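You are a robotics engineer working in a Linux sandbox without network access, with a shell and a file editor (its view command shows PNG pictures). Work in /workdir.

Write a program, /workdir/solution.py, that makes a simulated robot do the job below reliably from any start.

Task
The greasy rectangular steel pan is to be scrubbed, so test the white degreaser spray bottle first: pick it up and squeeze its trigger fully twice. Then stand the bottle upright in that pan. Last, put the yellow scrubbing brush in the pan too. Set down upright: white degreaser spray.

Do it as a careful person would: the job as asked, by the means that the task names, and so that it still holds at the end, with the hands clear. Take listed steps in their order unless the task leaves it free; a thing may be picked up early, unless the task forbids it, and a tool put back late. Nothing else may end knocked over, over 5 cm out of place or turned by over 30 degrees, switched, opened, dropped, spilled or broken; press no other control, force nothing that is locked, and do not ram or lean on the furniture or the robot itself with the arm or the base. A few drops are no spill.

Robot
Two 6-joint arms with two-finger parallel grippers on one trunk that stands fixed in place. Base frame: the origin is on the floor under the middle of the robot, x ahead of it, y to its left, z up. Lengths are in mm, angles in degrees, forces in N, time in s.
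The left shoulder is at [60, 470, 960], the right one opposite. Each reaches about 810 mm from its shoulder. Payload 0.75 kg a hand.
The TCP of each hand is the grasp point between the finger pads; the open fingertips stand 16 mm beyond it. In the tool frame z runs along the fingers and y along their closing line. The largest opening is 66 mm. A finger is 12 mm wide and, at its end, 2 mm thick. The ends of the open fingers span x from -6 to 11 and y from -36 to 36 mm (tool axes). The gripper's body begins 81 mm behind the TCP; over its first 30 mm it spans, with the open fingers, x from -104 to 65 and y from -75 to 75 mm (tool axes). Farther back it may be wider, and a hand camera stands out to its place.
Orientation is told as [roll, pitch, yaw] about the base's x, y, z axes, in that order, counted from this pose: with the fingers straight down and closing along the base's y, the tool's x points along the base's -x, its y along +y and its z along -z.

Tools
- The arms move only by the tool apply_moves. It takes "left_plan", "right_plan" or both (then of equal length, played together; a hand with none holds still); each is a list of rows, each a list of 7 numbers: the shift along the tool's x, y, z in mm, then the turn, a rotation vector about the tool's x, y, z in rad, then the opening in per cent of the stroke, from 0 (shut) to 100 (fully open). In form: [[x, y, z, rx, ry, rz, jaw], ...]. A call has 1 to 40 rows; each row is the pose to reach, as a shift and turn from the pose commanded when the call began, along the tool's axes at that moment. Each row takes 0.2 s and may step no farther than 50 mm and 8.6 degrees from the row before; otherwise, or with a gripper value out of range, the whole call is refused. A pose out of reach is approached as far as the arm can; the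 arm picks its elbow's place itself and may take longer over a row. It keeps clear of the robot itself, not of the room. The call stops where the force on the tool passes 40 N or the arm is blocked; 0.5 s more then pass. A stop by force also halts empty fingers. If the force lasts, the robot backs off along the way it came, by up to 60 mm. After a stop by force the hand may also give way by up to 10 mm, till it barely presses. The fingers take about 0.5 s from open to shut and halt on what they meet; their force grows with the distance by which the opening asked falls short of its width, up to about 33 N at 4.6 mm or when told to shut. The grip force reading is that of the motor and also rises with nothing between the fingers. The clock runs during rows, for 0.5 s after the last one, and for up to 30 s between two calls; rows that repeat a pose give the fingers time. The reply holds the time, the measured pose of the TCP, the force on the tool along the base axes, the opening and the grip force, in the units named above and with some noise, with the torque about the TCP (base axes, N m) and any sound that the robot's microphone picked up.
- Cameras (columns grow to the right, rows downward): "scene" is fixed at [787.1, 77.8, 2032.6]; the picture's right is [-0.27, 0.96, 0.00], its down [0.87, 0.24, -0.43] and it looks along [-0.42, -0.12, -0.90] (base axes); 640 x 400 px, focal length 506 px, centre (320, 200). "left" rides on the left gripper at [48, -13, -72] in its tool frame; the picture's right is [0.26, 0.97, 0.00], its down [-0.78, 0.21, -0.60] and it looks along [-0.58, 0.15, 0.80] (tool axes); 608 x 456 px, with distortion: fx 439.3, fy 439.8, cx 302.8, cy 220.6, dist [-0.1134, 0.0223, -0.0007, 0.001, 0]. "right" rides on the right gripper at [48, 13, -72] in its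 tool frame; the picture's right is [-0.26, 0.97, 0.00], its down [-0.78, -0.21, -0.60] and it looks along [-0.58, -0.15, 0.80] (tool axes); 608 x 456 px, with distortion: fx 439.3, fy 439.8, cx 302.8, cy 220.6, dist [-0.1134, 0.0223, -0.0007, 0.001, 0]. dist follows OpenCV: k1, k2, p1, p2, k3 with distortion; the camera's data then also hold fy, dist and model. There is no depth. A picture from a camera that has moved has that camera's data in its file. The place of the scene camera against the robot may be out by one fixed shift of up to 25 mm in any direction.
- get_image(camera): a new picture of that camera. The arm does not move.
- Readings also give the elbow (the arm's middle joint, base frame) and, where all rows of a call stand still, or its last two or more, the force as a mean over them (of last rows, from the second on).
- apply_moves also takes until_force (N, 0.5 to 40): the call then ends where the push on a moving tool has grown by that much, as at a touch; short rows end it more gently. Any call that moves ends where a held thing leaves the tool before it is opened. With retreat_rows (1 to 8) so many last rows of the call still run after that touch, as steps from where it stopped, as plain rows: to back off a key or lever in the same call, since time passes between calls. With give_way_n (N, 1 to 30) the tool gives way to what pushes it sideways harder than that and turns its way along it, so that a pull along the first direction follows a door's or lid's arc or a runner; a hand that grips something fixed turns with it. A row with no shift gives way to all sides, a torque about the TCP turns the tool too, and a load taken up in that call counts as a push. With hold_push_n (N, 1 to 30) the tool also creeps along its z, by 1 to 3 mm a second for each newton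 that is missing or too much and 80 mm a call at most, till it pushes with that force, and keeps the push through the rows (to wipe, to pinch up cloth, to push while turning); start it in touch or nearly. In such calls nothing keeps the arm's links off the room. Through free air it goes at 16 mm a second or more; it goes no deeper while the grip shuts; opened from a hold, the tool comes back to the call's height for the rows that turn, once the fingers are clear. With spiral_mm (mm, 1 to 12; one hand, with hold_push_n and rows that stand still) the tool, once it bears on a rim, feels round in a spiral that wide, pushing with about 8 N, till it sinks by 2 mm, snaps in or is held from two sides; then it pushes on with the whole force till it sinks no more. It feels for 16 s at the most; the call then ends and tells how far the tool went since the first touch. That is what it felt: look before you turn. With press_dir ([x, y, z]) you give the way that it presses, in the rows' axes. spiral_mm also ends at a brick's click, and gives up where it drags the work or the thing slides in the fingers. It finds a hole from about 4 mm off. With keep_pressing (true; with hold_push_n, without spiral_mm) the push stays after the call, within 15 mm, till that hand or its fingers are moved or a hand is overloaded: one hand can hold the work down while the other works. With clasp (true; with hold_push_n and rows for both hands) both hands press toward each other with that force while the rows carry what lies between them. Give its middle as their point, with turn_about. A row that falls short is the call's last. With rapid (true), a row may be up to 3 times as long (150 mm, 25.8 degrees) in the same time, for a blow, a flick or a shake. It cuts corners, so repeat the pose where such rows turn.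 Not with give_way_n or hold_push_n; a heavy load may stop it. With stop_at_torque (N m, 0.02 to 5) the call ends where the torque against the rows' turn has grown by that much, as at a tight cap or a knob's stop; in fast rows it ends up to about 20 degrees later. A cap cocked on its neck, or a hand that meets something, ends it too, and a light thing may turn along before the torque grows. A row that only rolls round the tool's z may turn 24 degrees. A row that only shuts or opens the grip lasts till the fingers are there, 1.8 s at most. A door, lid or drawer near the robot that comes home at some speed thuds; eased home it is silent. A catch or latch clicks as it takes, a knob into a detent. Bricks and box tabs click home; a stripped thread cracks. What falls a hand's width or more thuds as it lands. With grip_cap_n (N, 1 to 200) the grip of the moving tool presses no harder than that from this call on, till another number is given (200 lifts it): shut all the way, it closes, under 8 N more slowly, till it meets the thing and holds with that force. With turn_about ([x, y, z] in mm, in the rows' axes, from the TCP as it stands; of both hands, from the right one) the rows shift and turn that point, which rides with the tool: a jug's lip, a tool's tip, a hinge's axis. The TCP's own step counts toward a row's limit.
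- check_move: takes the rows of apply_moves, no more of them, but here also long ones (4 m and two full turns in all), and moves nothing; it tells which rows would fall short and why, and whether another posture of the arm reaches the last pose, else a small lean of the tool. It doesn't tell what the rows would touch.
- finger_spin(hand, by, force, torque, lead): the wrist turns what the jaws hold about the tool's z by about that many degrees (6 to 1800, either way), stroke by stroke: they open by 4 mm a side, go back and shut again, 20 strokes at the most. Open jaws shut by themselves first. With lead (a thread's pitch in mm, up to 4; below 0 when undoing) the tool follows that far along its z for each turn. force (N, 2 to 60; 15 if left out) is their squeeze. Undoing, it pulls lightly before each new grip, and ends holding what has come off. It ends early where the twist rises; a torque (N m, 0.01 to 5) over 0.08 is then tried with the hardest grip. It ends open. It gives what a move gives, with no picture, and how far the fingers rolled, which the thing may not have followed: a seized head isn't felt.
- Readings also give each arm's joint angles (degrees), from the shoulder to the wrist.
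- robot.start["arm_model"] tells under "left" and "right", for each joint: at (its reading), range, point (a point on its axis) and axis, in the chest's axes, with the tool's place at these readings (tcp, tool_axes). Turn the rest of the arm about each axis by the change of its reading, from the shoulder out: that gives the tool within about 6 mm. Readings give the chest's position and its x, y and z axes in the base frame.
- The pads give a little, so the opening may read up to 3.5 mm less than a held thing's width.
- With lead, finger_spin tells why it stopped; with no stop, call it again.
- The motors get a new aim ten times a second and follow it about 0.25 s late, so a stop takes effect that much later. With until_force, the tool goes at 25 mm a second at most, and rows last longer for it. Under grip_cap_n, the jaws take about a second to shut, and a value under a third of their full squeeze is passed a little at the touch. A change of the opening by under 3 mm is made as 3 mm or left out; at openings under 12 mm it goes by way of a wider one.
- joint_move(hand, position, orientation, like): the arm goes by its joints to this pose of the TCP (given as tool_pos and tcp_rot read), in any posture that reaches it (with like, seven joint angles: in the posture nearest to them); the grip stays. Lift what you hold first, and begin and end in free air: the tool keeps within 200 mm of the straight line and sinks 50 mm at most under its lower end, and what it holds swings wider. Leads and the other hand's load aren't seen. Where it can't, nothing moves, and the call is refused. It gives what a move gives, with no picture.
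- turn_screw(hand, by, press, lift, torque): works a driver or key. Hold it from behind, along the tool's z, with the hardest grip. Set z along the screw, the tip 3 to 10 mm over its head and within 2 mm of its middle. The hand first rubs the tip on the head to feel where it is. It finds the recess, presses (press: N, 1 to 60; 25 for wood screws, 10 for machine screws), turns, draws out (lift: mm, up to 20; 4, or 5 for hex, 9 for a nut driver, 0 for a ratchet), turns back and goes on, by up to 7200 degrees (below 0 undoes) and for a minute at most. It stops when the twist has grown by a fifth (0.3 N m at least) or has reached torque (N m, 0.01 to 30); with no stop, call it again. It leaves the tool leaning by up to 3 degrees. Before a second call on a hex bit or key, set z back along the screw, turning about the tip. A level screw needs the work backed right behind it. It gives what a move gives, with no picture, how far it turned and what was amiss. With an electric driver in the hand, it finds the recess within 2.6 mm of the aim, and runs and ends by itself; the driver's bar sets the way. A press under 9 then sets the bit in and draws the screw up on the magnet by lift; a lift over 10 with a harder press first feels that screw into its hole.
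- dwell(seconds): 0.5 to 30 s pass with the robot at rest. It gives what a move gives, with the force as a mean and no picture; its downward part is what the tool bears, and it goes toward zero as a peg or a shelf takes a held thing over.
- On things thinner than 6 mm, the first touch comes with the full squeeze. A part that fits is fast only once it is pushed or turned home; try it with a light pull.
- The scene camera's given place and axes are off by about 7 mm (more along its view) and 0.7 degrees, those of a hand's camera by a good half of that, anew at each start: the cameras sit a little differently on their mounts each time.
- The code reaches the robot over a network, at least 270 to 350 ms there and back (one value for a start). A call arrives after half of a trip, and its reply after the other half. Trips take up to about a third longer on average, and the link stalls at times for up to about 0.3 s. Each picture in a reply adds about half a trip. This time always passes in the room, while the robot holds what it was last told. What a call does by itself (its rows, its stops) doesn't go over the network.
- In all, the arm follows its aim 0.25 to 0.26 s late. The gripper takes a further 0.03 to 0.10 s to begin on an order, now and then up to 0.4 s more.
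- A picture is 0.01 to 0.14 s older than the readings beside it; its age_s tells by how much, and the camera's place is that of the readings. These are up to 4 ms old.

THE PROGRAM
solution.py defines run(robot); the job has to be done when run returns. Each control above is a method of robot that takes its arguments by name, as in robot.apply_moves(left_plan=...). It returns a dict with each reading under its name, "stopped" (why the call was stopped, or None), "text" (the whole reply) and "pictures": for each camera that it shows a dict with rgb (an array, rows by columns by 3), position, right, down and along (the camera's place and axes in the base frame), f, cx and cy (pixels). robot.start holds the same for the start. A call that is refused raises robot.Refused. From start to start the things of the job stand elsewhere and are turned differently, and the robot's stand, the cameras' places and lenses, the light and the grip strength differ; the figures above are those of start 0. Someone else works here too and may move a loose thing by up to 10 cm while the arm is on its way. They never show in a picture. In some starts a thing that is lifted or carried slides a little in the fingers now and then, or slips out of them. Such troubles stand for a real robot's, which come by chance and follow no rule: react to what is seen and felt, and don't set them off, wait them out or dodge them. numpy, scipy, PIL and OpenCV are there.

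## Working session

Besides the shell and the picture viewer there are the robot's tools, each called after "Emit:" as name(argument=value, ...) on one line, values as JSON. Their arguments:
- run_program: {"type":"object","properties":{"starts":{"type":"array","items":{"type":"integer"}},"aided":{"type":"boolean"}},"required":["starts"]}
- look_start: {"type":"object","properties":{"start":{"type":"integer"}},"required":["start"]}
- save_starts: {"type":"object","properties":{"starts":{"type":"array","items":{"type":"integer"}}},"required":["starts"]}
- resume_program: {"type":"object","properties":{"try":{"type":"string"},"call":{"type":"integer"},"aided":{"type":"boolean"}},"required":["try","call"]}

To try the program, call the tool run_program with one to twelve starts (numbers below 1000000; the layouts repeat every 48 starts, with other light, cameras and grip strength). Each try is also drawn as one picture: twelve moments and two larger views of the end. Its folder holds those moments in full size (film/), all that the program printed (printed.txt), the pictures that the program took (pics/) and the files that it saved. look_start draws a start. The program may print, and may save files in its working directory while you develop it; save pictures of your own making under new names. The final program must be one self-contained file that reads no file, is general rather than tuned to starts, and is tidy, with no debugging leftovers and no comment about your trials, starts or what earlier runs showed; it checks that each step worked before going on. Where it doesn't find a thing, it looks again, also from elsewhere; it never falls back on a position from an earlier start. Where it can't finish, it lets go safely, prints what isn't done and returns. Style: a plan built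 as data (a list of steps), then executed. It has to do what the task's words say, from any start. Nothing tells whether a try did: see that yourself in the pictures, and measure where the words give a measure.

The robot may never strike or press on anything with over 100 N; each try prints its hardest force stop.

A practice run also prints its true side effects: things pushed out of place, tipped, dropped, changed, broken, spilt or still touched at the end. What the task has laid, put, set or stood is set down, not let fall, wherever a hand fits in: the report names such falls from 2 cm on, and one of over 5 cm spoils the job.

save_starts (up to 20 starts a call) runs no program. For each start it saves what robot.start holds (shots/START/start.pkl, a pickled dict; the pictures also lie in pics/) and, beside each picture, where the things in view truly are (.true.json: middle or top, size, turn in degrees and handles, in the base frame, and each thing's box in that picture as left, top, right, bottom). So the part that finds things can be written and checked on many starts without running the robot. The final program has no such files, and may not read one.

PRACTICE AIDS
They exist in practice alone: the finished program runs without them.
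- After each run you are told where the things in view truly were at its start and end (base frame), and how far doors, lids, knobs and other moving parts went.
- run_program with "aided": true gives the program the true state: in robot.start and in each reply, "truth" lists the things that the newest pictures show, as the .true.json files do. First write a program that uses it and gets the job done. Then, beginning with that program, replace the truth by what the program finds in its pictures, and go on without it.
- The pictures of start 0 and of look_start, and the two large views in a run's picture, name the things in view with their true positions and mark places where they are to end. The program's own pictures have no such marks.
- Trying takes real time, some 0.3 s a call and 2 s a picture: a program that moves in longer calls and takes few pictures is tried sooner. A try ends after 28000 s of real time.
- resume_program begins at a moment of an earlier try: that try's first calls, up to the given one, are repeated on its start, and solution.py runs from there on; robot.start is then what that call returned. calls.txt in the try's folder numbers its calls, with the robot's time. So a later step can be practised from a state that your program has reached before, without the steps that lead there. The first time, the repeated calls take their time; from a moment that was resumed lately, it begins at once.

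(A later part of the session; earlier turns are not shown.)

Emit:
run_program(starts=[9300,9304,9308,9312,9316,9320,9324,9328,9332,9336,9340,9344])

```text
start 9300: the program ran to its end; ended at 524 s after 248 calls; force stops 0; side effects: none; picture: runs/072_start9300/film.png
truly, at the start (base frame, mm): white degreaser spray middle [681.0, -189.0, 1010.0], turned -32.0 degrees; degreaser trigger middle [653.0, -171.0, 1120.0], turned to -0.0 degrees (shut 0.0, open 22.0); gastro pan top [509.0, 89.0, 859.0], turned 9.0 degrees; scrubbing brush middle [437.0, -190.0, 897.0], turned -71.0 degrees; steam pan middle [509.0, 89.0, 905.0], turned 9.0 degrees
truly, at the end (base frame, mm): white degreaser spray middle [429.0, 33.0, 1014.0], turned -37.0 degrees; degreaser trigger middle [402.0, 53.0, 1124.0], turned to -0.0 degrees (shut 0.0, open 22.0); gastro pan top [509.0, 89.0, 859.0], turned 9.0 degrees; scrubbing brush middle [574.0, 112.0, 901.0], turned 113.0 degrees; steam pan middle [509.0, 89.0, 905.0], turned 9.0 degrees
truly, parts that move: degreaser trigger turns from 0 (shut) to 22 (open) degrees: -0 at the start, -0 to 22 on the way, -0 at the end; sanitiser pump slides from 0 (shut) to 20 (open) mm: -0 at the start, -0 to -0 on the way, -0 at the end; dish soap pump slides from 0 (shut) to 20 (open) mm: -0 at the start, -0 to -0 on the way, -0 at the end; utensil drawer slides from 0 (shut) to 400 (open) mm: 0 at the start, 0 to 0 on the way, 0 at the end
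take the hands out of the view
find the pan, the bottle and the brush
pick up the bottle
  setback: a pose is out of the right arm's reach
pick up the bottle
bring the free hand to the trigger
pick up the bottle
bring the free hand to the trigger
squeeze the trigger fully
squeeze the trigger fully again
stand the bottle upright in the pan
pick up the brush
put the brush in the pan
pick up the brush
put the brush in the pan
take the hands clear and look the work over
The job is done.

start 9304: the program ran to its end; ended at 354 s after 153 calls; force stops 0; side effects: none; picture: runs/072_start9304/film.png
truly, at the start (base frame, mm): white degreaser spray middle [559.0, -227.0, 1010.0], turned 168.0 degrees; degreaser trigger middle [592.0, -234.0, 1120.0], turned to -0.0 degrees (shut 0.0, open 22.0); gastro pan top [373.0, 69.0, 859.0], turned -84.0 degrees; scrubbing brush middle [414.0, -245.0, 897.0], turned 52.0 degrees; steam pan middle [373.0, 69.0, 905.0], turned -84.0 degrees; sponge middle [700.0, 505.0, 871.0]; carrot end middle [588.0, -125.0, 863.0], turned -10.0 degrees
truly, at the end (base frame, mm): white degreaser spray middle [408.0, 142.0, 1014.0], turned -131.0 degrees; degreaser trigger middle [430.0, 168.0, 1124.0], turned to -0.0 degrees (shut 0.0, open 22.0); scrubbing brush middle [369.0, -1.0, 901.0], turned -9.0 degrees; steam pan middle [373.0, 69.0, 905.0], turned -84.0 degrees; baked-on ramekin middle [483.0, -650.0, 878.0], turned -90.0 degrees
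truly, parts that move: degreaser trigger turns from 0 (shut) to 22 (open) degrees: -0 at the start, -0 to 22 on the way, -0 at the end; sanitiser pump slides from 0 (shut) to 20 (open) mm: -0 at the start, -0 to -0 on the way, -0 at the end; dish soap pump slides from 0 (shut) to 20 (open) mm: -0 at the start, -0 to -0 on the way, -0 at the end; utensil drawer slides from 0 (shut) to 400 (open) mm: 0 at the start, 0 to 0 on the way, 0 at the end
take the hands out of the view
find the pan, the bottle and the brush
pick up the bottle
bring the free hand to the trigger
squeeze the trigger fully
squeeze the trigger fully again
stand the bottle upright in the pan
pick up the brush
put the brush in the pan
take the hands clear and look the work over
The job is done.

start 9308: the program ran to its end; ended at 546 s after 259 calls; force stops 0; side effects: none; picture: runs/072_start9308/film.png
truly, at the start (base frame, mm): white degreaser spray middle [642.0, -150.0, 1010.0], turned -84.0 degrees; degreaser trigger middle [639.0, -116.0, 1120.0], turned to -0.0 degrees (shut 0.0, open 22.0); gastro pan top [470.0, 150.0, 859.0], turned 0.0 degrees; scrubbing brush middle [441.0, -105.0, 897.0], turned -82.0 degrees; steam pan middle [470.0, 150.0, 905.0], turned 0.0 degrees; baked-on ramekin middle [580.0, -590.0, 878.0], turned -90.0 degrees
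truly, at the end (base frame, mm): white degreaser spray middle [407.0, 116.0, 1014.0], turned -127.0 degrees; degreaser trigger middle [427.0, 143.0, 1124.0], turned to -0.0 degrees (shut 0.0, open 22.0); gastro pan top [470.0, 150.0, 859.0], turned 0.0 degrees; scrubbing brush middle [549.0, 159.0, 901.0], turned 94.0 degrees; steam pan middle [470.0, 150.0, 905.0], turned 0.0 degrees
truly, parts that move: degreaser trigger turns from 0 (shut) to 22 (open) degrees: -0 at the start, -0 to 22 on the way, -0 at the end; dish soap pump slides from 0 (shut) to 20 (open) mm: -0 at the start, -0 to -0 on the way, -0 at the end; utensil drawer slides from 0 (shut) to 400 (open) mm: 0 at the start, 0 to 0 on the way, 0 at the end; sanitiser pump slides from 0 (shut) to 20 (open) mm: -0 at the start, -0 to -0 on the way, -0 at the end
take the hands out of the view
find the pan, the bottle and the brush
pick up the bottle
bring the free hand to the trigger
pick up the bottle
bring the free hand to the trigger
squeeze the trigger fully
squeeze the trigger fully again
stand the bottle upright in the pan
pick up the brush
  setback: the brush has been moved
pick up the brush
  setback: the brush has turned in the fingers
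put the brush in the pan
pick up the brush
put the brush in the pan
take the hands clear and look the work over
The job is done.

start 9312: the program ran to its end; ended at 317 s after 144 calls; force stops 0; side effects: none; picture: runs/072_start9312/film.png
truly, at the start (base frame, mm): white degreaser spray middle [590.0, -339.0, 1010.0], turned 122.0 degrees; degreaser trigger middle [608.0, -367.0, 1120.0], turned to -0.0 degrees (shut 0.0, open 22.0); gastro pan top [430.0, 70.0, 859.0], turned -146.0 degrees; scrubbing brush middle [424.0, -193.0, 897.0], turned 2.0 degrees; steam pan middle [430.0, 70.0, 905.0], turned -146.0 degrees; sponge middle [700.0, 455.0, 871.0]
truly, at the end (base frame, mm): white degreaser spray middle [517.0, 78.0, 1014.0], turned -170.0 degrees; degreaser trigger middle [550.0, 83.0, 1124.0], turned to -0.0 degrees (shut 0.0, open 22.0); gastro pan top [430.0, 70.0, 859.0], turned -146.0 degrees; scrubbing brush middle [391.0, 94.0, 901.0], turned 49.0 degrees; steam pan middle [430.0, 70.0, 905.0], turned -146.0 degrees
truly, parts that move: degreaser trigger turns from 0 (shut) to 22 (open) degrees: -0 at the start, -0 to 22 on the way, -0 at the end; sanitiser pump slides from 0 (shut) to 20 (open) mm: -0 at the start, -0 to -0 on the way, -0 at the end; dish soap pump slides from 0 (shut) to 20 (open) mm: -0 at the start, -0 to -0 on the way, -0 at the end
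take the hands out of the view
find the pan, the bottle and the brush
pick up the bottle
bring the free hand to the trigger
squeeze the trigger fully
squeeze the trigger fully again
stand the bottle upright in the pan
pick up the brush
put the brush in the pan
take the hands clear and look the work over
The job is done.

start 9316: the program ran to its end; ended at 351 s after 161 calls; force stops 0; side effects: none; picture: runs/072_start9316/film.png
truly, at the start (base frame, mm): white degreaser spray middle [550.0, -284.0, 1010.0], turned -37.0 degrees; degreaser trigger middle [523.0, -264.0, 1120.0], turned to -0.0 degrees (shut 0.0, open 22.0); gastro pan top [372.0, 129.0, 859.0], turned 175.0 degrees; scrubbing brush middle [315.0, -194.0, 897.0], turned -93.0 degrees; steam pan middle [372.0, 129.0, 905.0], turned 175.0 degrees; baked-on ramekin middle [501.0, -650.0, 878.0], turned -90.0 degrees
truly, at the end (base frame, mm): white degreaser spray middle [437.0, 129.0, 1014.0], turned -32.0 degrees; degreaser trigger middle [409.0, 147.0, 1124.0], turned to -0.0 degrees (shut 0.0, open 22.0); gastro pan top [372.0, 129.0, 859.0], turned 175.0 degrees; scrubbing brush middle [307.0, 130.0, 901.0], turned 56.0 degrees; steam pan middle [372.0, 129.0, 905.0], turned 175.0 degrees
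truly, parts that move: degreaser trigger turns from 0 (shut) to 22 (open) degrees: -0 at the start, -0 to 22 on the way, -0 at the end; sanitiser pump slides from 0 (shut) to 20 (open) mm: -0 at the start, -0 to -0 on the way, -0 at the end; utensil drawer slides from 0 (shut) to 400 (open) mm: 0 at the start, 0 to 0 on the way, 0 at the end; dish soap pump slides from 0 (shut) to 20 (open) mm: -0 at the start, -0 to -0 on the way, -0 at the end
take the hands out of the view
find the pan, the bottle and the brush
pick up the bottle
bring the free hand to the trigger
squeeze the trigger fully
squeeze the trigger fully again
stand the bottle upright in the pan
pick up the brush
  setback: the right hand's camera doesn't see the brush
pick up the brush
put the brush in the pan
take the hands clear and look the work over
The job is done.

start 9320: the program ran to its end; ended at 415 s after 202 calls; force stops 0; side effects: none; picture: runs/072_start9320/film.png
truly, at the start (base frame, mm): white degreaser spray middle [544.0, -252.0, 1010.0], turned -5.0 degrees; degreaser trigger middle [511.0, -249.0, 1120.0], turned to -0.0 degrees (shut 0.0, open 22.0); gastro pan top [470.0, 147.0, 859.0], turned 0.0 degrees; scrubbing brush middle [313.0, -110.0, 897.0], turned 5.0 degrees; steam pan middle [470.0, 147.0, 905.0], turned 0.0 degrees; baked-on ramekin middle [580.0, -593.0, 878.0], turned -90.0 degrees
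truly, at the end (base frame, mm): white degreaser spray middle [396.0, 111.0, 1014.0], turned -17.0 degrees; gastro pan top [470.0, 147.0, 859.0], turned 0.0 degrees; scrubbing brush middle [546.0, 158.0, 901.0], turned -85.0 degrees; steam pan middle [470.0, 147.0, 905.0], turned 0.0 degrees
truly, parts that move: degreaser trigger turns from 0 (shut) to 22 (open) degrees: -0 at the start, -0 to 22 on the way, -0 at the end; sanitiser pump slides from 0 (shut) to 20 (open) mm: -0 at the start, -0 to -0 on the way, -0 at the end; utensil drawer slides from 0 (shut) to 400 (open) mm: 0 at the start, 0 to 0 on the way, 0 at the end; dish soap pump slides from 0 (shut) to 20 (open) mm: -0 at the start, -0 to -0 on the way, -0 at the end
take the hands out of the view
find the pan, the bottle and the brush
pick up the bottle
bring the free hand to the trigger
squeeze the trigger fully
squeeze the trigger fully again
stand the bottle upright in the pan
pick up the brush
put the brush in the pan
pick up the brush
put the brush in the pan
take the hands clear and look the work over
The job is done.

start 9324: the program ran to its end; ended at 479 s after 222 calls; force stops 1, the hardest at 40 N; side effects: none; picture: runs/072_start9324/film.png
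truly, at the start (base frame, mm): white degreaser spray middle [543.0, -190.0, 1010.0], turned -24.0 degrees; degreaser trigger middle [512.0, -177.0, 1120.0], turned to -0.0 degrees (shut 0.0, open 22.0); gastro pan top [435.0, 106.0, 859.0], turned -154.0 degrees; scrubbing brush middle [444.0, -433.0, 897.0], turned 159.0 degrees; steam pan middle [435.0, 106.0, 905.0], turned -154.0 degrees; sponge middle [700.0, 455.0, 871.0]
truly, at the end (base frame, mm): white degreaser spray middle [443.0, 146.0, 1014.0], turned -29.0 degrees; degreaser trigger middle [413.0, 162.0, 1124.0], turned to -0.0 degrees (shut 0.0, open 22.0); scrubbing brush middle [378.0, 61.0, 901.0], turned -75.0 degrees; steam pan middle [435.0, 106.0, 905.0], turned -154.0 degrees
truly, parts that move: degreaser trigger turns from 0 (shut) to 22 (open) degrees: -0 at the start, -0 to 22 on the way, -0 at the end; utensil drawer slides from 0 (shut) to 400 (open) mm: 0 at the start, 0 to 0 on the way, 0 at the end; sanitiser pump slides from 0 (shut) to 20 (open) mm: -0 at the start, -0 to -0 on the way, -0 at the end; dish soap pump slides from 0 (shut) to 20 (open) mm: -0 at the start, -0 to -0 on the way, -0 at the end
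take the hands out of the view
find the pan, the bottle and the brush
pick up the bottle
bring the free hand to the trigger
pick up the bottle
bring the free hand to the trigger
squeeze the trigger fully
squeeze the trigger fully again
stand the bottle upright in the pan
  setback: a move was stopped: stopped in row 8 (right hand): the force on the tool passed its limit at 40 N (the readings are from after the stop); the commanded pose is now the measured one
stand the bottle upright in the pan
pick up the brush
put the brush in the pan
take the hands clear and look the work over
The job is done.

start 9328: the program ran to its end; ended at 335 s after 150 calls; force stops 0; side effects: none; picture: runs/072_start9328/film.png
truly, at the start (base frame, mm): white degreaser spray middle [601.0, -289.0, 1010.0], turned -17.0 degrees; degreaser trigger middle [569.0, -279.0, 1120.0], turned to -0.0 degrees (shut 0.0, open 22.0); gastro pan top [433.0, 65.0, 859.0], turned -84.0 degrees; scrubbing brush middle [363.0, -207.0, 897.0], turned 24.0 degrees; steam pan middle [433.0, 65.0, 905.0], turned -84.0 degrees; carrot end middle [646.0, -175.0, 863.0], turned -10.0 degrees
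truly, at the end (base frame, mm): white degreaser spray middle [373.0, 137.0, 1014.0], turned 31.0 degrees; degreaser trigger middle [344.0, 119.0, 1124.0], turned to -0.0 degrees (shut 0.0, open 22.0); gastro pan top [433.0, 65.0, 859.0], turned -84.0 degrees; scrubbing brush middle [413.0, 7.0, 901.0], turned 52.0 degrees; steam pan middle [433.0, 65.0, 905.0], turned -84.0 degrees
truly, parts that move: degreaser trigger turns from 0 (shut) to 22 (open) degrees: -0 at the start, -0 to 22 on the way, -0 at the end; dish soap pump slides from 0 (shut) to 20 (open) mm: -0 at the start, -0 to -0 on the way, -0 at the end; utensil drawer slides from 0 (shut) to 400 (open) mm: 0 at the start, 0 to 0 on the way, 0 at the end
take the hands out of the view
find the pan, the bottle and the brush
pick up the bottle
bring the free hand to the trigger
squeeze the trigger fully
squeeze the trigger fully again
stand the bottle upright in the pan
pick up the brush
put the brush in the pan
take the hands clear and look the work over
The job is done.

start 9332: the program ran to its end; ended at 325 s after 159 calls; force stops 0; side effects: none; picture: runs/072_start9332/film.png
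truly, at the start (base frame, mm): white degreaser spray middle [650.0, -361.0, 1010.0], turned -127.0 degrees; degreaser trigger middle [670.0, -334.0, 1120.0], turned to -0.0 degrees (shut 0.0, open 22.0); gastro pan top [462.0, 90.0, 859.0], turned -3.0 degrees; scrubbing brush middle [466.0, -271.0, 897.0], turned -15.0 degrees; steam pan middle [462.0, 90.0, 905.0], turned -3.0 degrees
truly, at the end (base frame, mm): white degreaser spray middle [531.0, 41.0, 1014.0], turned -56.0 degrees; degreaser trigger middle [513.0, 69.0, 1124.0], turned to -0.0 degrees (shut 0.0, open 22.0); gastro pan top [462.0, 90.0, 859.0], turned -3.0 degrees; scrubbing brush middle [395.0, 90.0, 901.0], turned 70.0 degrees; steam pan middle [462.0, 90.0, 905.0], turned -3.0 degrees
truly, parts that move: degreaser trigger turns from 0 (shut) to 22 (open) degrees: -0 at the start, -0 to 22 on the way, -0 at the end; sanitiser pump slides from 0 (shut) to 20 (open) mm: -0 at the start, -0 to -0 on the way, -0 at the end; utensil drawer slides from 0 (shut) to 400 (open) mm: 0 at the start, 0 to 0 on the way, 0 at the end; dish soap pump slides from 0 (shut) to 20 (open) mm: -0 at the start, -0 to -0 on the way, -0 at the end
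take the hands out of the view
find the pan, the bottle and the brush
pick up the bottle
bring the free hand to the trigger
squeeze the trigger fully
squeeze the trigger fully again
stand the bottle upright in the pan
pick up the brush
  setback: the brush has been moved
pick up the brush
put the brush in the pan
take the hands clear and look the work over
The job is done.

start 9336: the program ran to its end; ended at 409 s after 203 calls; force stops 0; side effects: none; picture: runs/072_start9336/film.png
truly, at the start (base frame, mm): white degreaser spray middle [526.0, -249.0, 1010.0], turned 90.0 degrees; degreaser trigger middle [526.0, -282.0, 1120.0], turned to -0.0 degrees (shut 0.0, open 22.0); gastro pan top [395.0, 160.0, 859.0], turned -10.0 degrees; scrubbing brush middle [350.0, -152.0, 897.0], turned 133.0 degrees; steam pan middle [395.0, 160.0, 905.0], turned -10.0 degrees; baked-on ramekin middle [526.0, -650.0, 878.0], turned -90.0 degrees
truly, at the end (base frame, mm): white degreaser spray middle [317.0, 120.0, 1014.0], turned 134.0 degrees; degreaser trigger middle [340.0, 95.0, 1124.0], turned to -0.0 degrees (shut 0.0, open 22.0); gastro pan top [395.0, 160.0, 859.0], turned -10.0 degrees; scrubbing brush middle [473.0, 135.0, 901.0], turned -84.0 degrees; steam pan middle [395.0, 160.0, 905.0], turned -10.0 degrees
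truly, parts that move: degreaser trigger turns from 0 (shut) to 22 (open) degrees: -0 at the start, -0 to 22 on the way, -0 at the end; dish soap pump slides from 0 (shut) to 20 (open) mm: -0 at the start, -0 to -0 on the way, -0 at the end; sanitiser pump slides from 0 (shut) to 20 (open) mm: -0 at the start, -0 to -0 on the way, -0 at the end
take the hands out of the view
find the pan, the bottle and the brush
pick up the bottle
bring the free hand to the trigger
squeeze the trigger fully
squeeze the trigger fully again
stand the bottle upright in the pan
pick up the brush
put the brush in the pan
pick up the brush
put the brush in the pan
take the hands clear and look the work over
The job is done.

start 9340: the program ran to its end; ended at 516 s after 241 calls; force stops 0; side effects: none; picture: runs/072_start9340/film.png
truly, at the start (base frame, mm): white degreaser spray middle [680.0, -216.0, 1010.0], turned -98.0 degrees; degreaser trigger middle [684.0, -182.0, 1120.0], turned to -0.0 degrees (shut 0.0, open 22.0); gastro pan top [469.0, 152.0, 859.0], turned -32.0 degrees; scrubbing brush middle [343.0, -331.0, 897.0], turned -104.0 degrees; steam pan middle [469.0, 152.0, 905.0], turned -32.0 degrees
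truly, at the end (base frame, mm): white degreaser spray middle [509.0, 68.0, 1014.0], turned -146.0 degrees; gastro pan top [469.0, 152.0, 859.0], turned -32.0 degrees; scrubbing brush middle [457.0, 203.0, 901.0], turned -16.0 degrees; steam pan middle [469.0, 152.0, 905.0], turned -32.0 degrees
truly, parts that move: degreaser trigger turns from 0 (shut) to 22 (open) degrees: -0 at the start, -0 to 22 on the way, -0 at the end; sanitiser pump slides from 0 (shut) to 20 (open) mm: -0 at the start, -0 to -0 on the way, -0 at the end; dish soap pump slides from 0 (shut) to 20 (open) mm: -0 at the start, -0 to -0 on the way, -0 at the end; utensil drawer slides from 0 (shut) to 400 (open) mm: 0 at the start, 0 to 0 on the way, 0 at the end; cutlery drawer slides from 0 (shut) to 400 (open) mm: 0 at the start, 0 to 0 on the way, 0 at the end; towel drawer slides from 0 (shut) to 400 (open) mm: 0 at the start, 0 to 0 on the way, 0 at the end
take the hands out of the view
find the pan, the bottle and the brush
pick up the bottle
bring the free hand to the trigger
pick up the bottle
bring the free hand to the trigger
squeeze the trigger fully
squeeze the trigger fully again
stand the bottle upright in the pan
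pick up the brush
  setback: the right hand's camera doesn't see the brush
pick up the brush
put the brush in the pan
pick up the brush
put the brush in the pan
take the hands clear and look the work over
The job is done.

start 9344: the program ran to its end; ended at 474 s after 231 calls; force stops 0; side effects: none; picture: runs/072_start9344/film.png
truly, at the start (base frame, mm): white degreaser spray middle [667.0, -155.0, 1010.0], turned -9.0 degrees; degreaser trigger middle [633.0, -150.0, 1120.0], turned to -0.0 degrees (shut 0.0, open 22.0); gastro pan top [536.0, 128.0, 859.0], turned -12.0 degrees; scrubbing brush middle [488.0, -354.0, 897.0], turned -161.0 degrees; steam pan middle [536.0, 128.0, 905.0], turned -12.0 degrees
truly, at the end (base frame, mm): white degreaser spray middle [609.0, 68.0, 1014.0], turned 115.0 degrees; degreaser trigger middle [623.0, 37.0, 1124.0], turned to -0.0 degrees (shut 0.0, open 22.0); gastro pan top [536.0, 128.0, 859.0], turned -12.0 degrees; scrubbing brush middle [488.0, 142.0, 901.0], turned -68.0 degrees; steam pan middle [536.0, 128.0, 905.0], turned -12.0 degrees
truly, parts that move: degreaser trigger turns from 0 (shut) to 22 (open) degrees: -0 at the start, -0 to 22 on the way, -0 at the end; sanitiser pump slides from 0 (shut) to 20 (open) mm: -0 at the start, -0 to -0 on the way, -0 at the end; dish soap pump slides from 0 (shut) to 20 (open) mm: -0 at the start, -0 to -0 on the way, -0 at the end; utensil drawer slides from 0 (shut) to 400 (open) mm: 0 at the start, 0 to 0 on the way, 0 at the end
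take the hands out of the view
find the pan, the bottle and the brush
pick up the bottle
bring the free hand to the trigger
pick up the bottle
bring the free hand to the trigger
squeeze the trigger fully
squeeze the trigger fully again
stand the bottle upright in the pan
pick up the brush
put the brush in the pan
pick up the brush
put the brush in the pan
take the hands clear and look the work over
The job is done.
```

```bash
cd /workdir/dev; python chk.py 071; python chk.py 072; grep -n -i "stop" ../runs/072_start9324/calls.txt; ls ../runs/072_start9324/pics | grep png | tr '\n' ' '
```

```text
071_start9149 2 pulls | s2 r9 l5 r1 l3 r1 l4 s1 r2 s3 r2 s2 r1 s2 r7 s1 r1 s1
071_start9245 2 pulls | s2 r2 s2 r7 l5 r1 l3 r1 l4 s1 r2 s2 r1 s2 r7 s1 r1 s1
072_start9300 2 pulls | s2 r2 s3 r8 s1 r9 l5 r1 l3 r1 l3 s1 r2 s2 r1 s2 r2 s2 r5 s1 l7 s2 l1 s1
072_start9304 2 pulls | s2 r2 s1 r8 l6 r1 l3 r1 l3 s1 r2 s2 r1 s2 r7 s2 r1 s1
072_start9308 2 pulls | s2 r2 s1 r6 s1 r9 l6 r1 l3 r1 l3 s1 r2 s1 r1 s2 r2 s4 r2 s2 r4 s1 r1 s1 l2 s1 l5 s2 l1 s1
072_start9312 2 pulls | s2 r9 l5 r1 l3 r1 l3 s1 r2 s2 r1 s2 r2 s1 r5 s1 r1 s1
072_start9316 2 pulls | s2 r9 l5 r1 l3 r1 l3 s1 r2 s2 r1 s2 r3 s2 r7 s1 r1 s1
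072_start9320 2 pulls | s2 r2 s1 r7 l5 r1 l3 r1 l4 s1 r2 s2 r1 s2 r7 s1 l7 s2 l1 s1
072_start9324 2 pulls | s2 r2 s2 r7 s1 r2 s2 r7 l5 r1 l3 r1 l3 s1 r2 s3 r2 s1 r1 s2 r7 s1 r1 s1
072_start9328 2 pulls | s2 r2 s1 r7 l5 r1 l3 r1 l3 s1 r2 s2 r1 s2 r7 s1 r1 s1
072_start9332 2 pulls | s2 r2 s1 r7 l5 r1 l3 r1 l3 s1 r2 s2 r1 s4 r2 s2 r5 s1 r1 s1
072_start9336 2 pulls | s2 r2 s1 r8 l6 r1 l3 r1 l3 s1 r2 s3 r1 s2 r2 s2 r5 s1 l7 s1 l1 s1
072_start9340 2 pulls | s2 r2 s1 r6 s1 r2 s1 r8 l5 r1 l3 r1 l4 s1 r2 s1 r1 s2 r2 s1 r2 s2 r7 s1 l7 s2 l1 s1
072_start9344 2 pulls | s2 r2 s1 r6 s1 l2 s2 l8 r5 l1 r3 l1 r3 s1 l2 s2 l1 s2 r7 s1 l7 s1 l1 s1
000_left.png 000_right.png 000_scene.png 007_scene.png 015_scene.png 016_right.png 018_right.png 019_scene.png 026_scene.png 035_right.png 037_right.png 040_right.png 042_right.png 047_right.png 051_right.png 055_right.png 078_scene.png 079_right.png 081_right.png 082_scene.png 088_scene.png 095_right.png 097_right.png 100_right.png 103_right.png 107_right.png 112_right.png 113_right.png 119_left.png 121_left.png 124_left.png 126_left.png 128_left.png 129_right.png 131_left.png 137_left.png 143_left.png 144_right.png 146_left.png 152_left.png 157_left.png 164_scene.png 165_right.png 172_right.png 174_scene.png 176_scene.png 177_scene.png 178_right.png 181_right.png 182_scene.png 183_right.png 206_scene.png 209_scene.png 210_right.png 212_right.png 214_right.png 216_right.png 220_right.png 223_right.png 227_right.png 228_scene.png 231_right.png 256_scene.png 
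```

View /tmp/pulls.png

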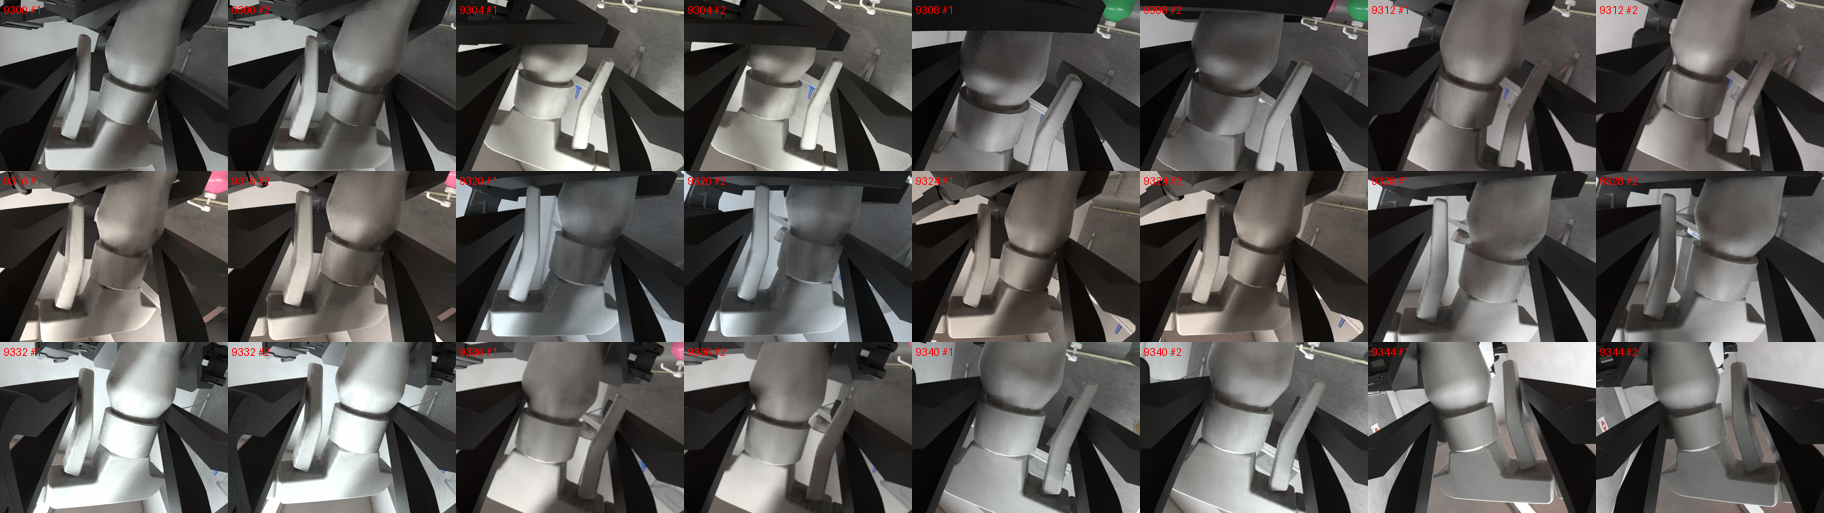

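View /tmp/ends.png

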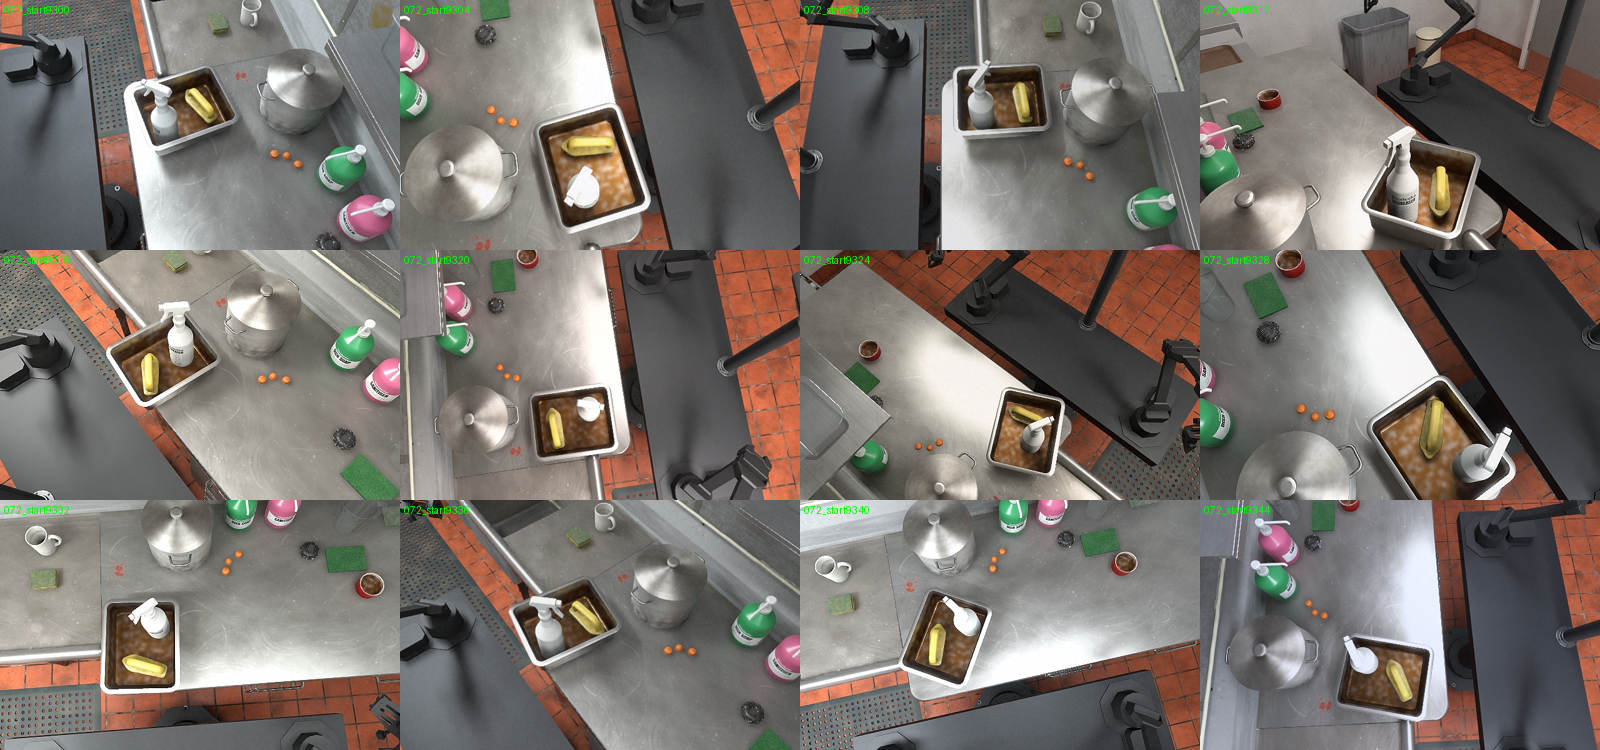

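```bash
cd /workdir; md5sum solution.py; wc -l solution.py; ls; ls dev | head -50; grep -n "open(\|truth\|pickle\|imwrite\|np.load\|np.save" solution.py | head
```

```text
91f9bd5071e032642436f01ab3c1593c  solution.py
2359 solution.py
dev
pics
runs
shots
solution.py
start0
_all.py
base.txt
bg
brushfit.py
chk.py
col3.pkl
collar.pkl
common.py
dbg.py
ed.py
ex1.py
ex10.py
ex11.py
ex12.py
ex13.py
ex14.py
ex2.py
ex3.py
ex4.py
ex5.py
ex6.py
ex7.py
ex8.py
ex9.py
exlib.py
exp_a.py
exp_ab.py
fingerfit.py
glare.pkl
h.png
h1.png
h2.png
harness.py
kin.py
ld.py
lean.pkl
lib0.py
lint.py
m0.png
m1.png
m2.png
m3.png
mk.sh
mkcollar.py
mkover.py
mkres.py
mkset.py
montage.py
new.txt
over.pkl
```

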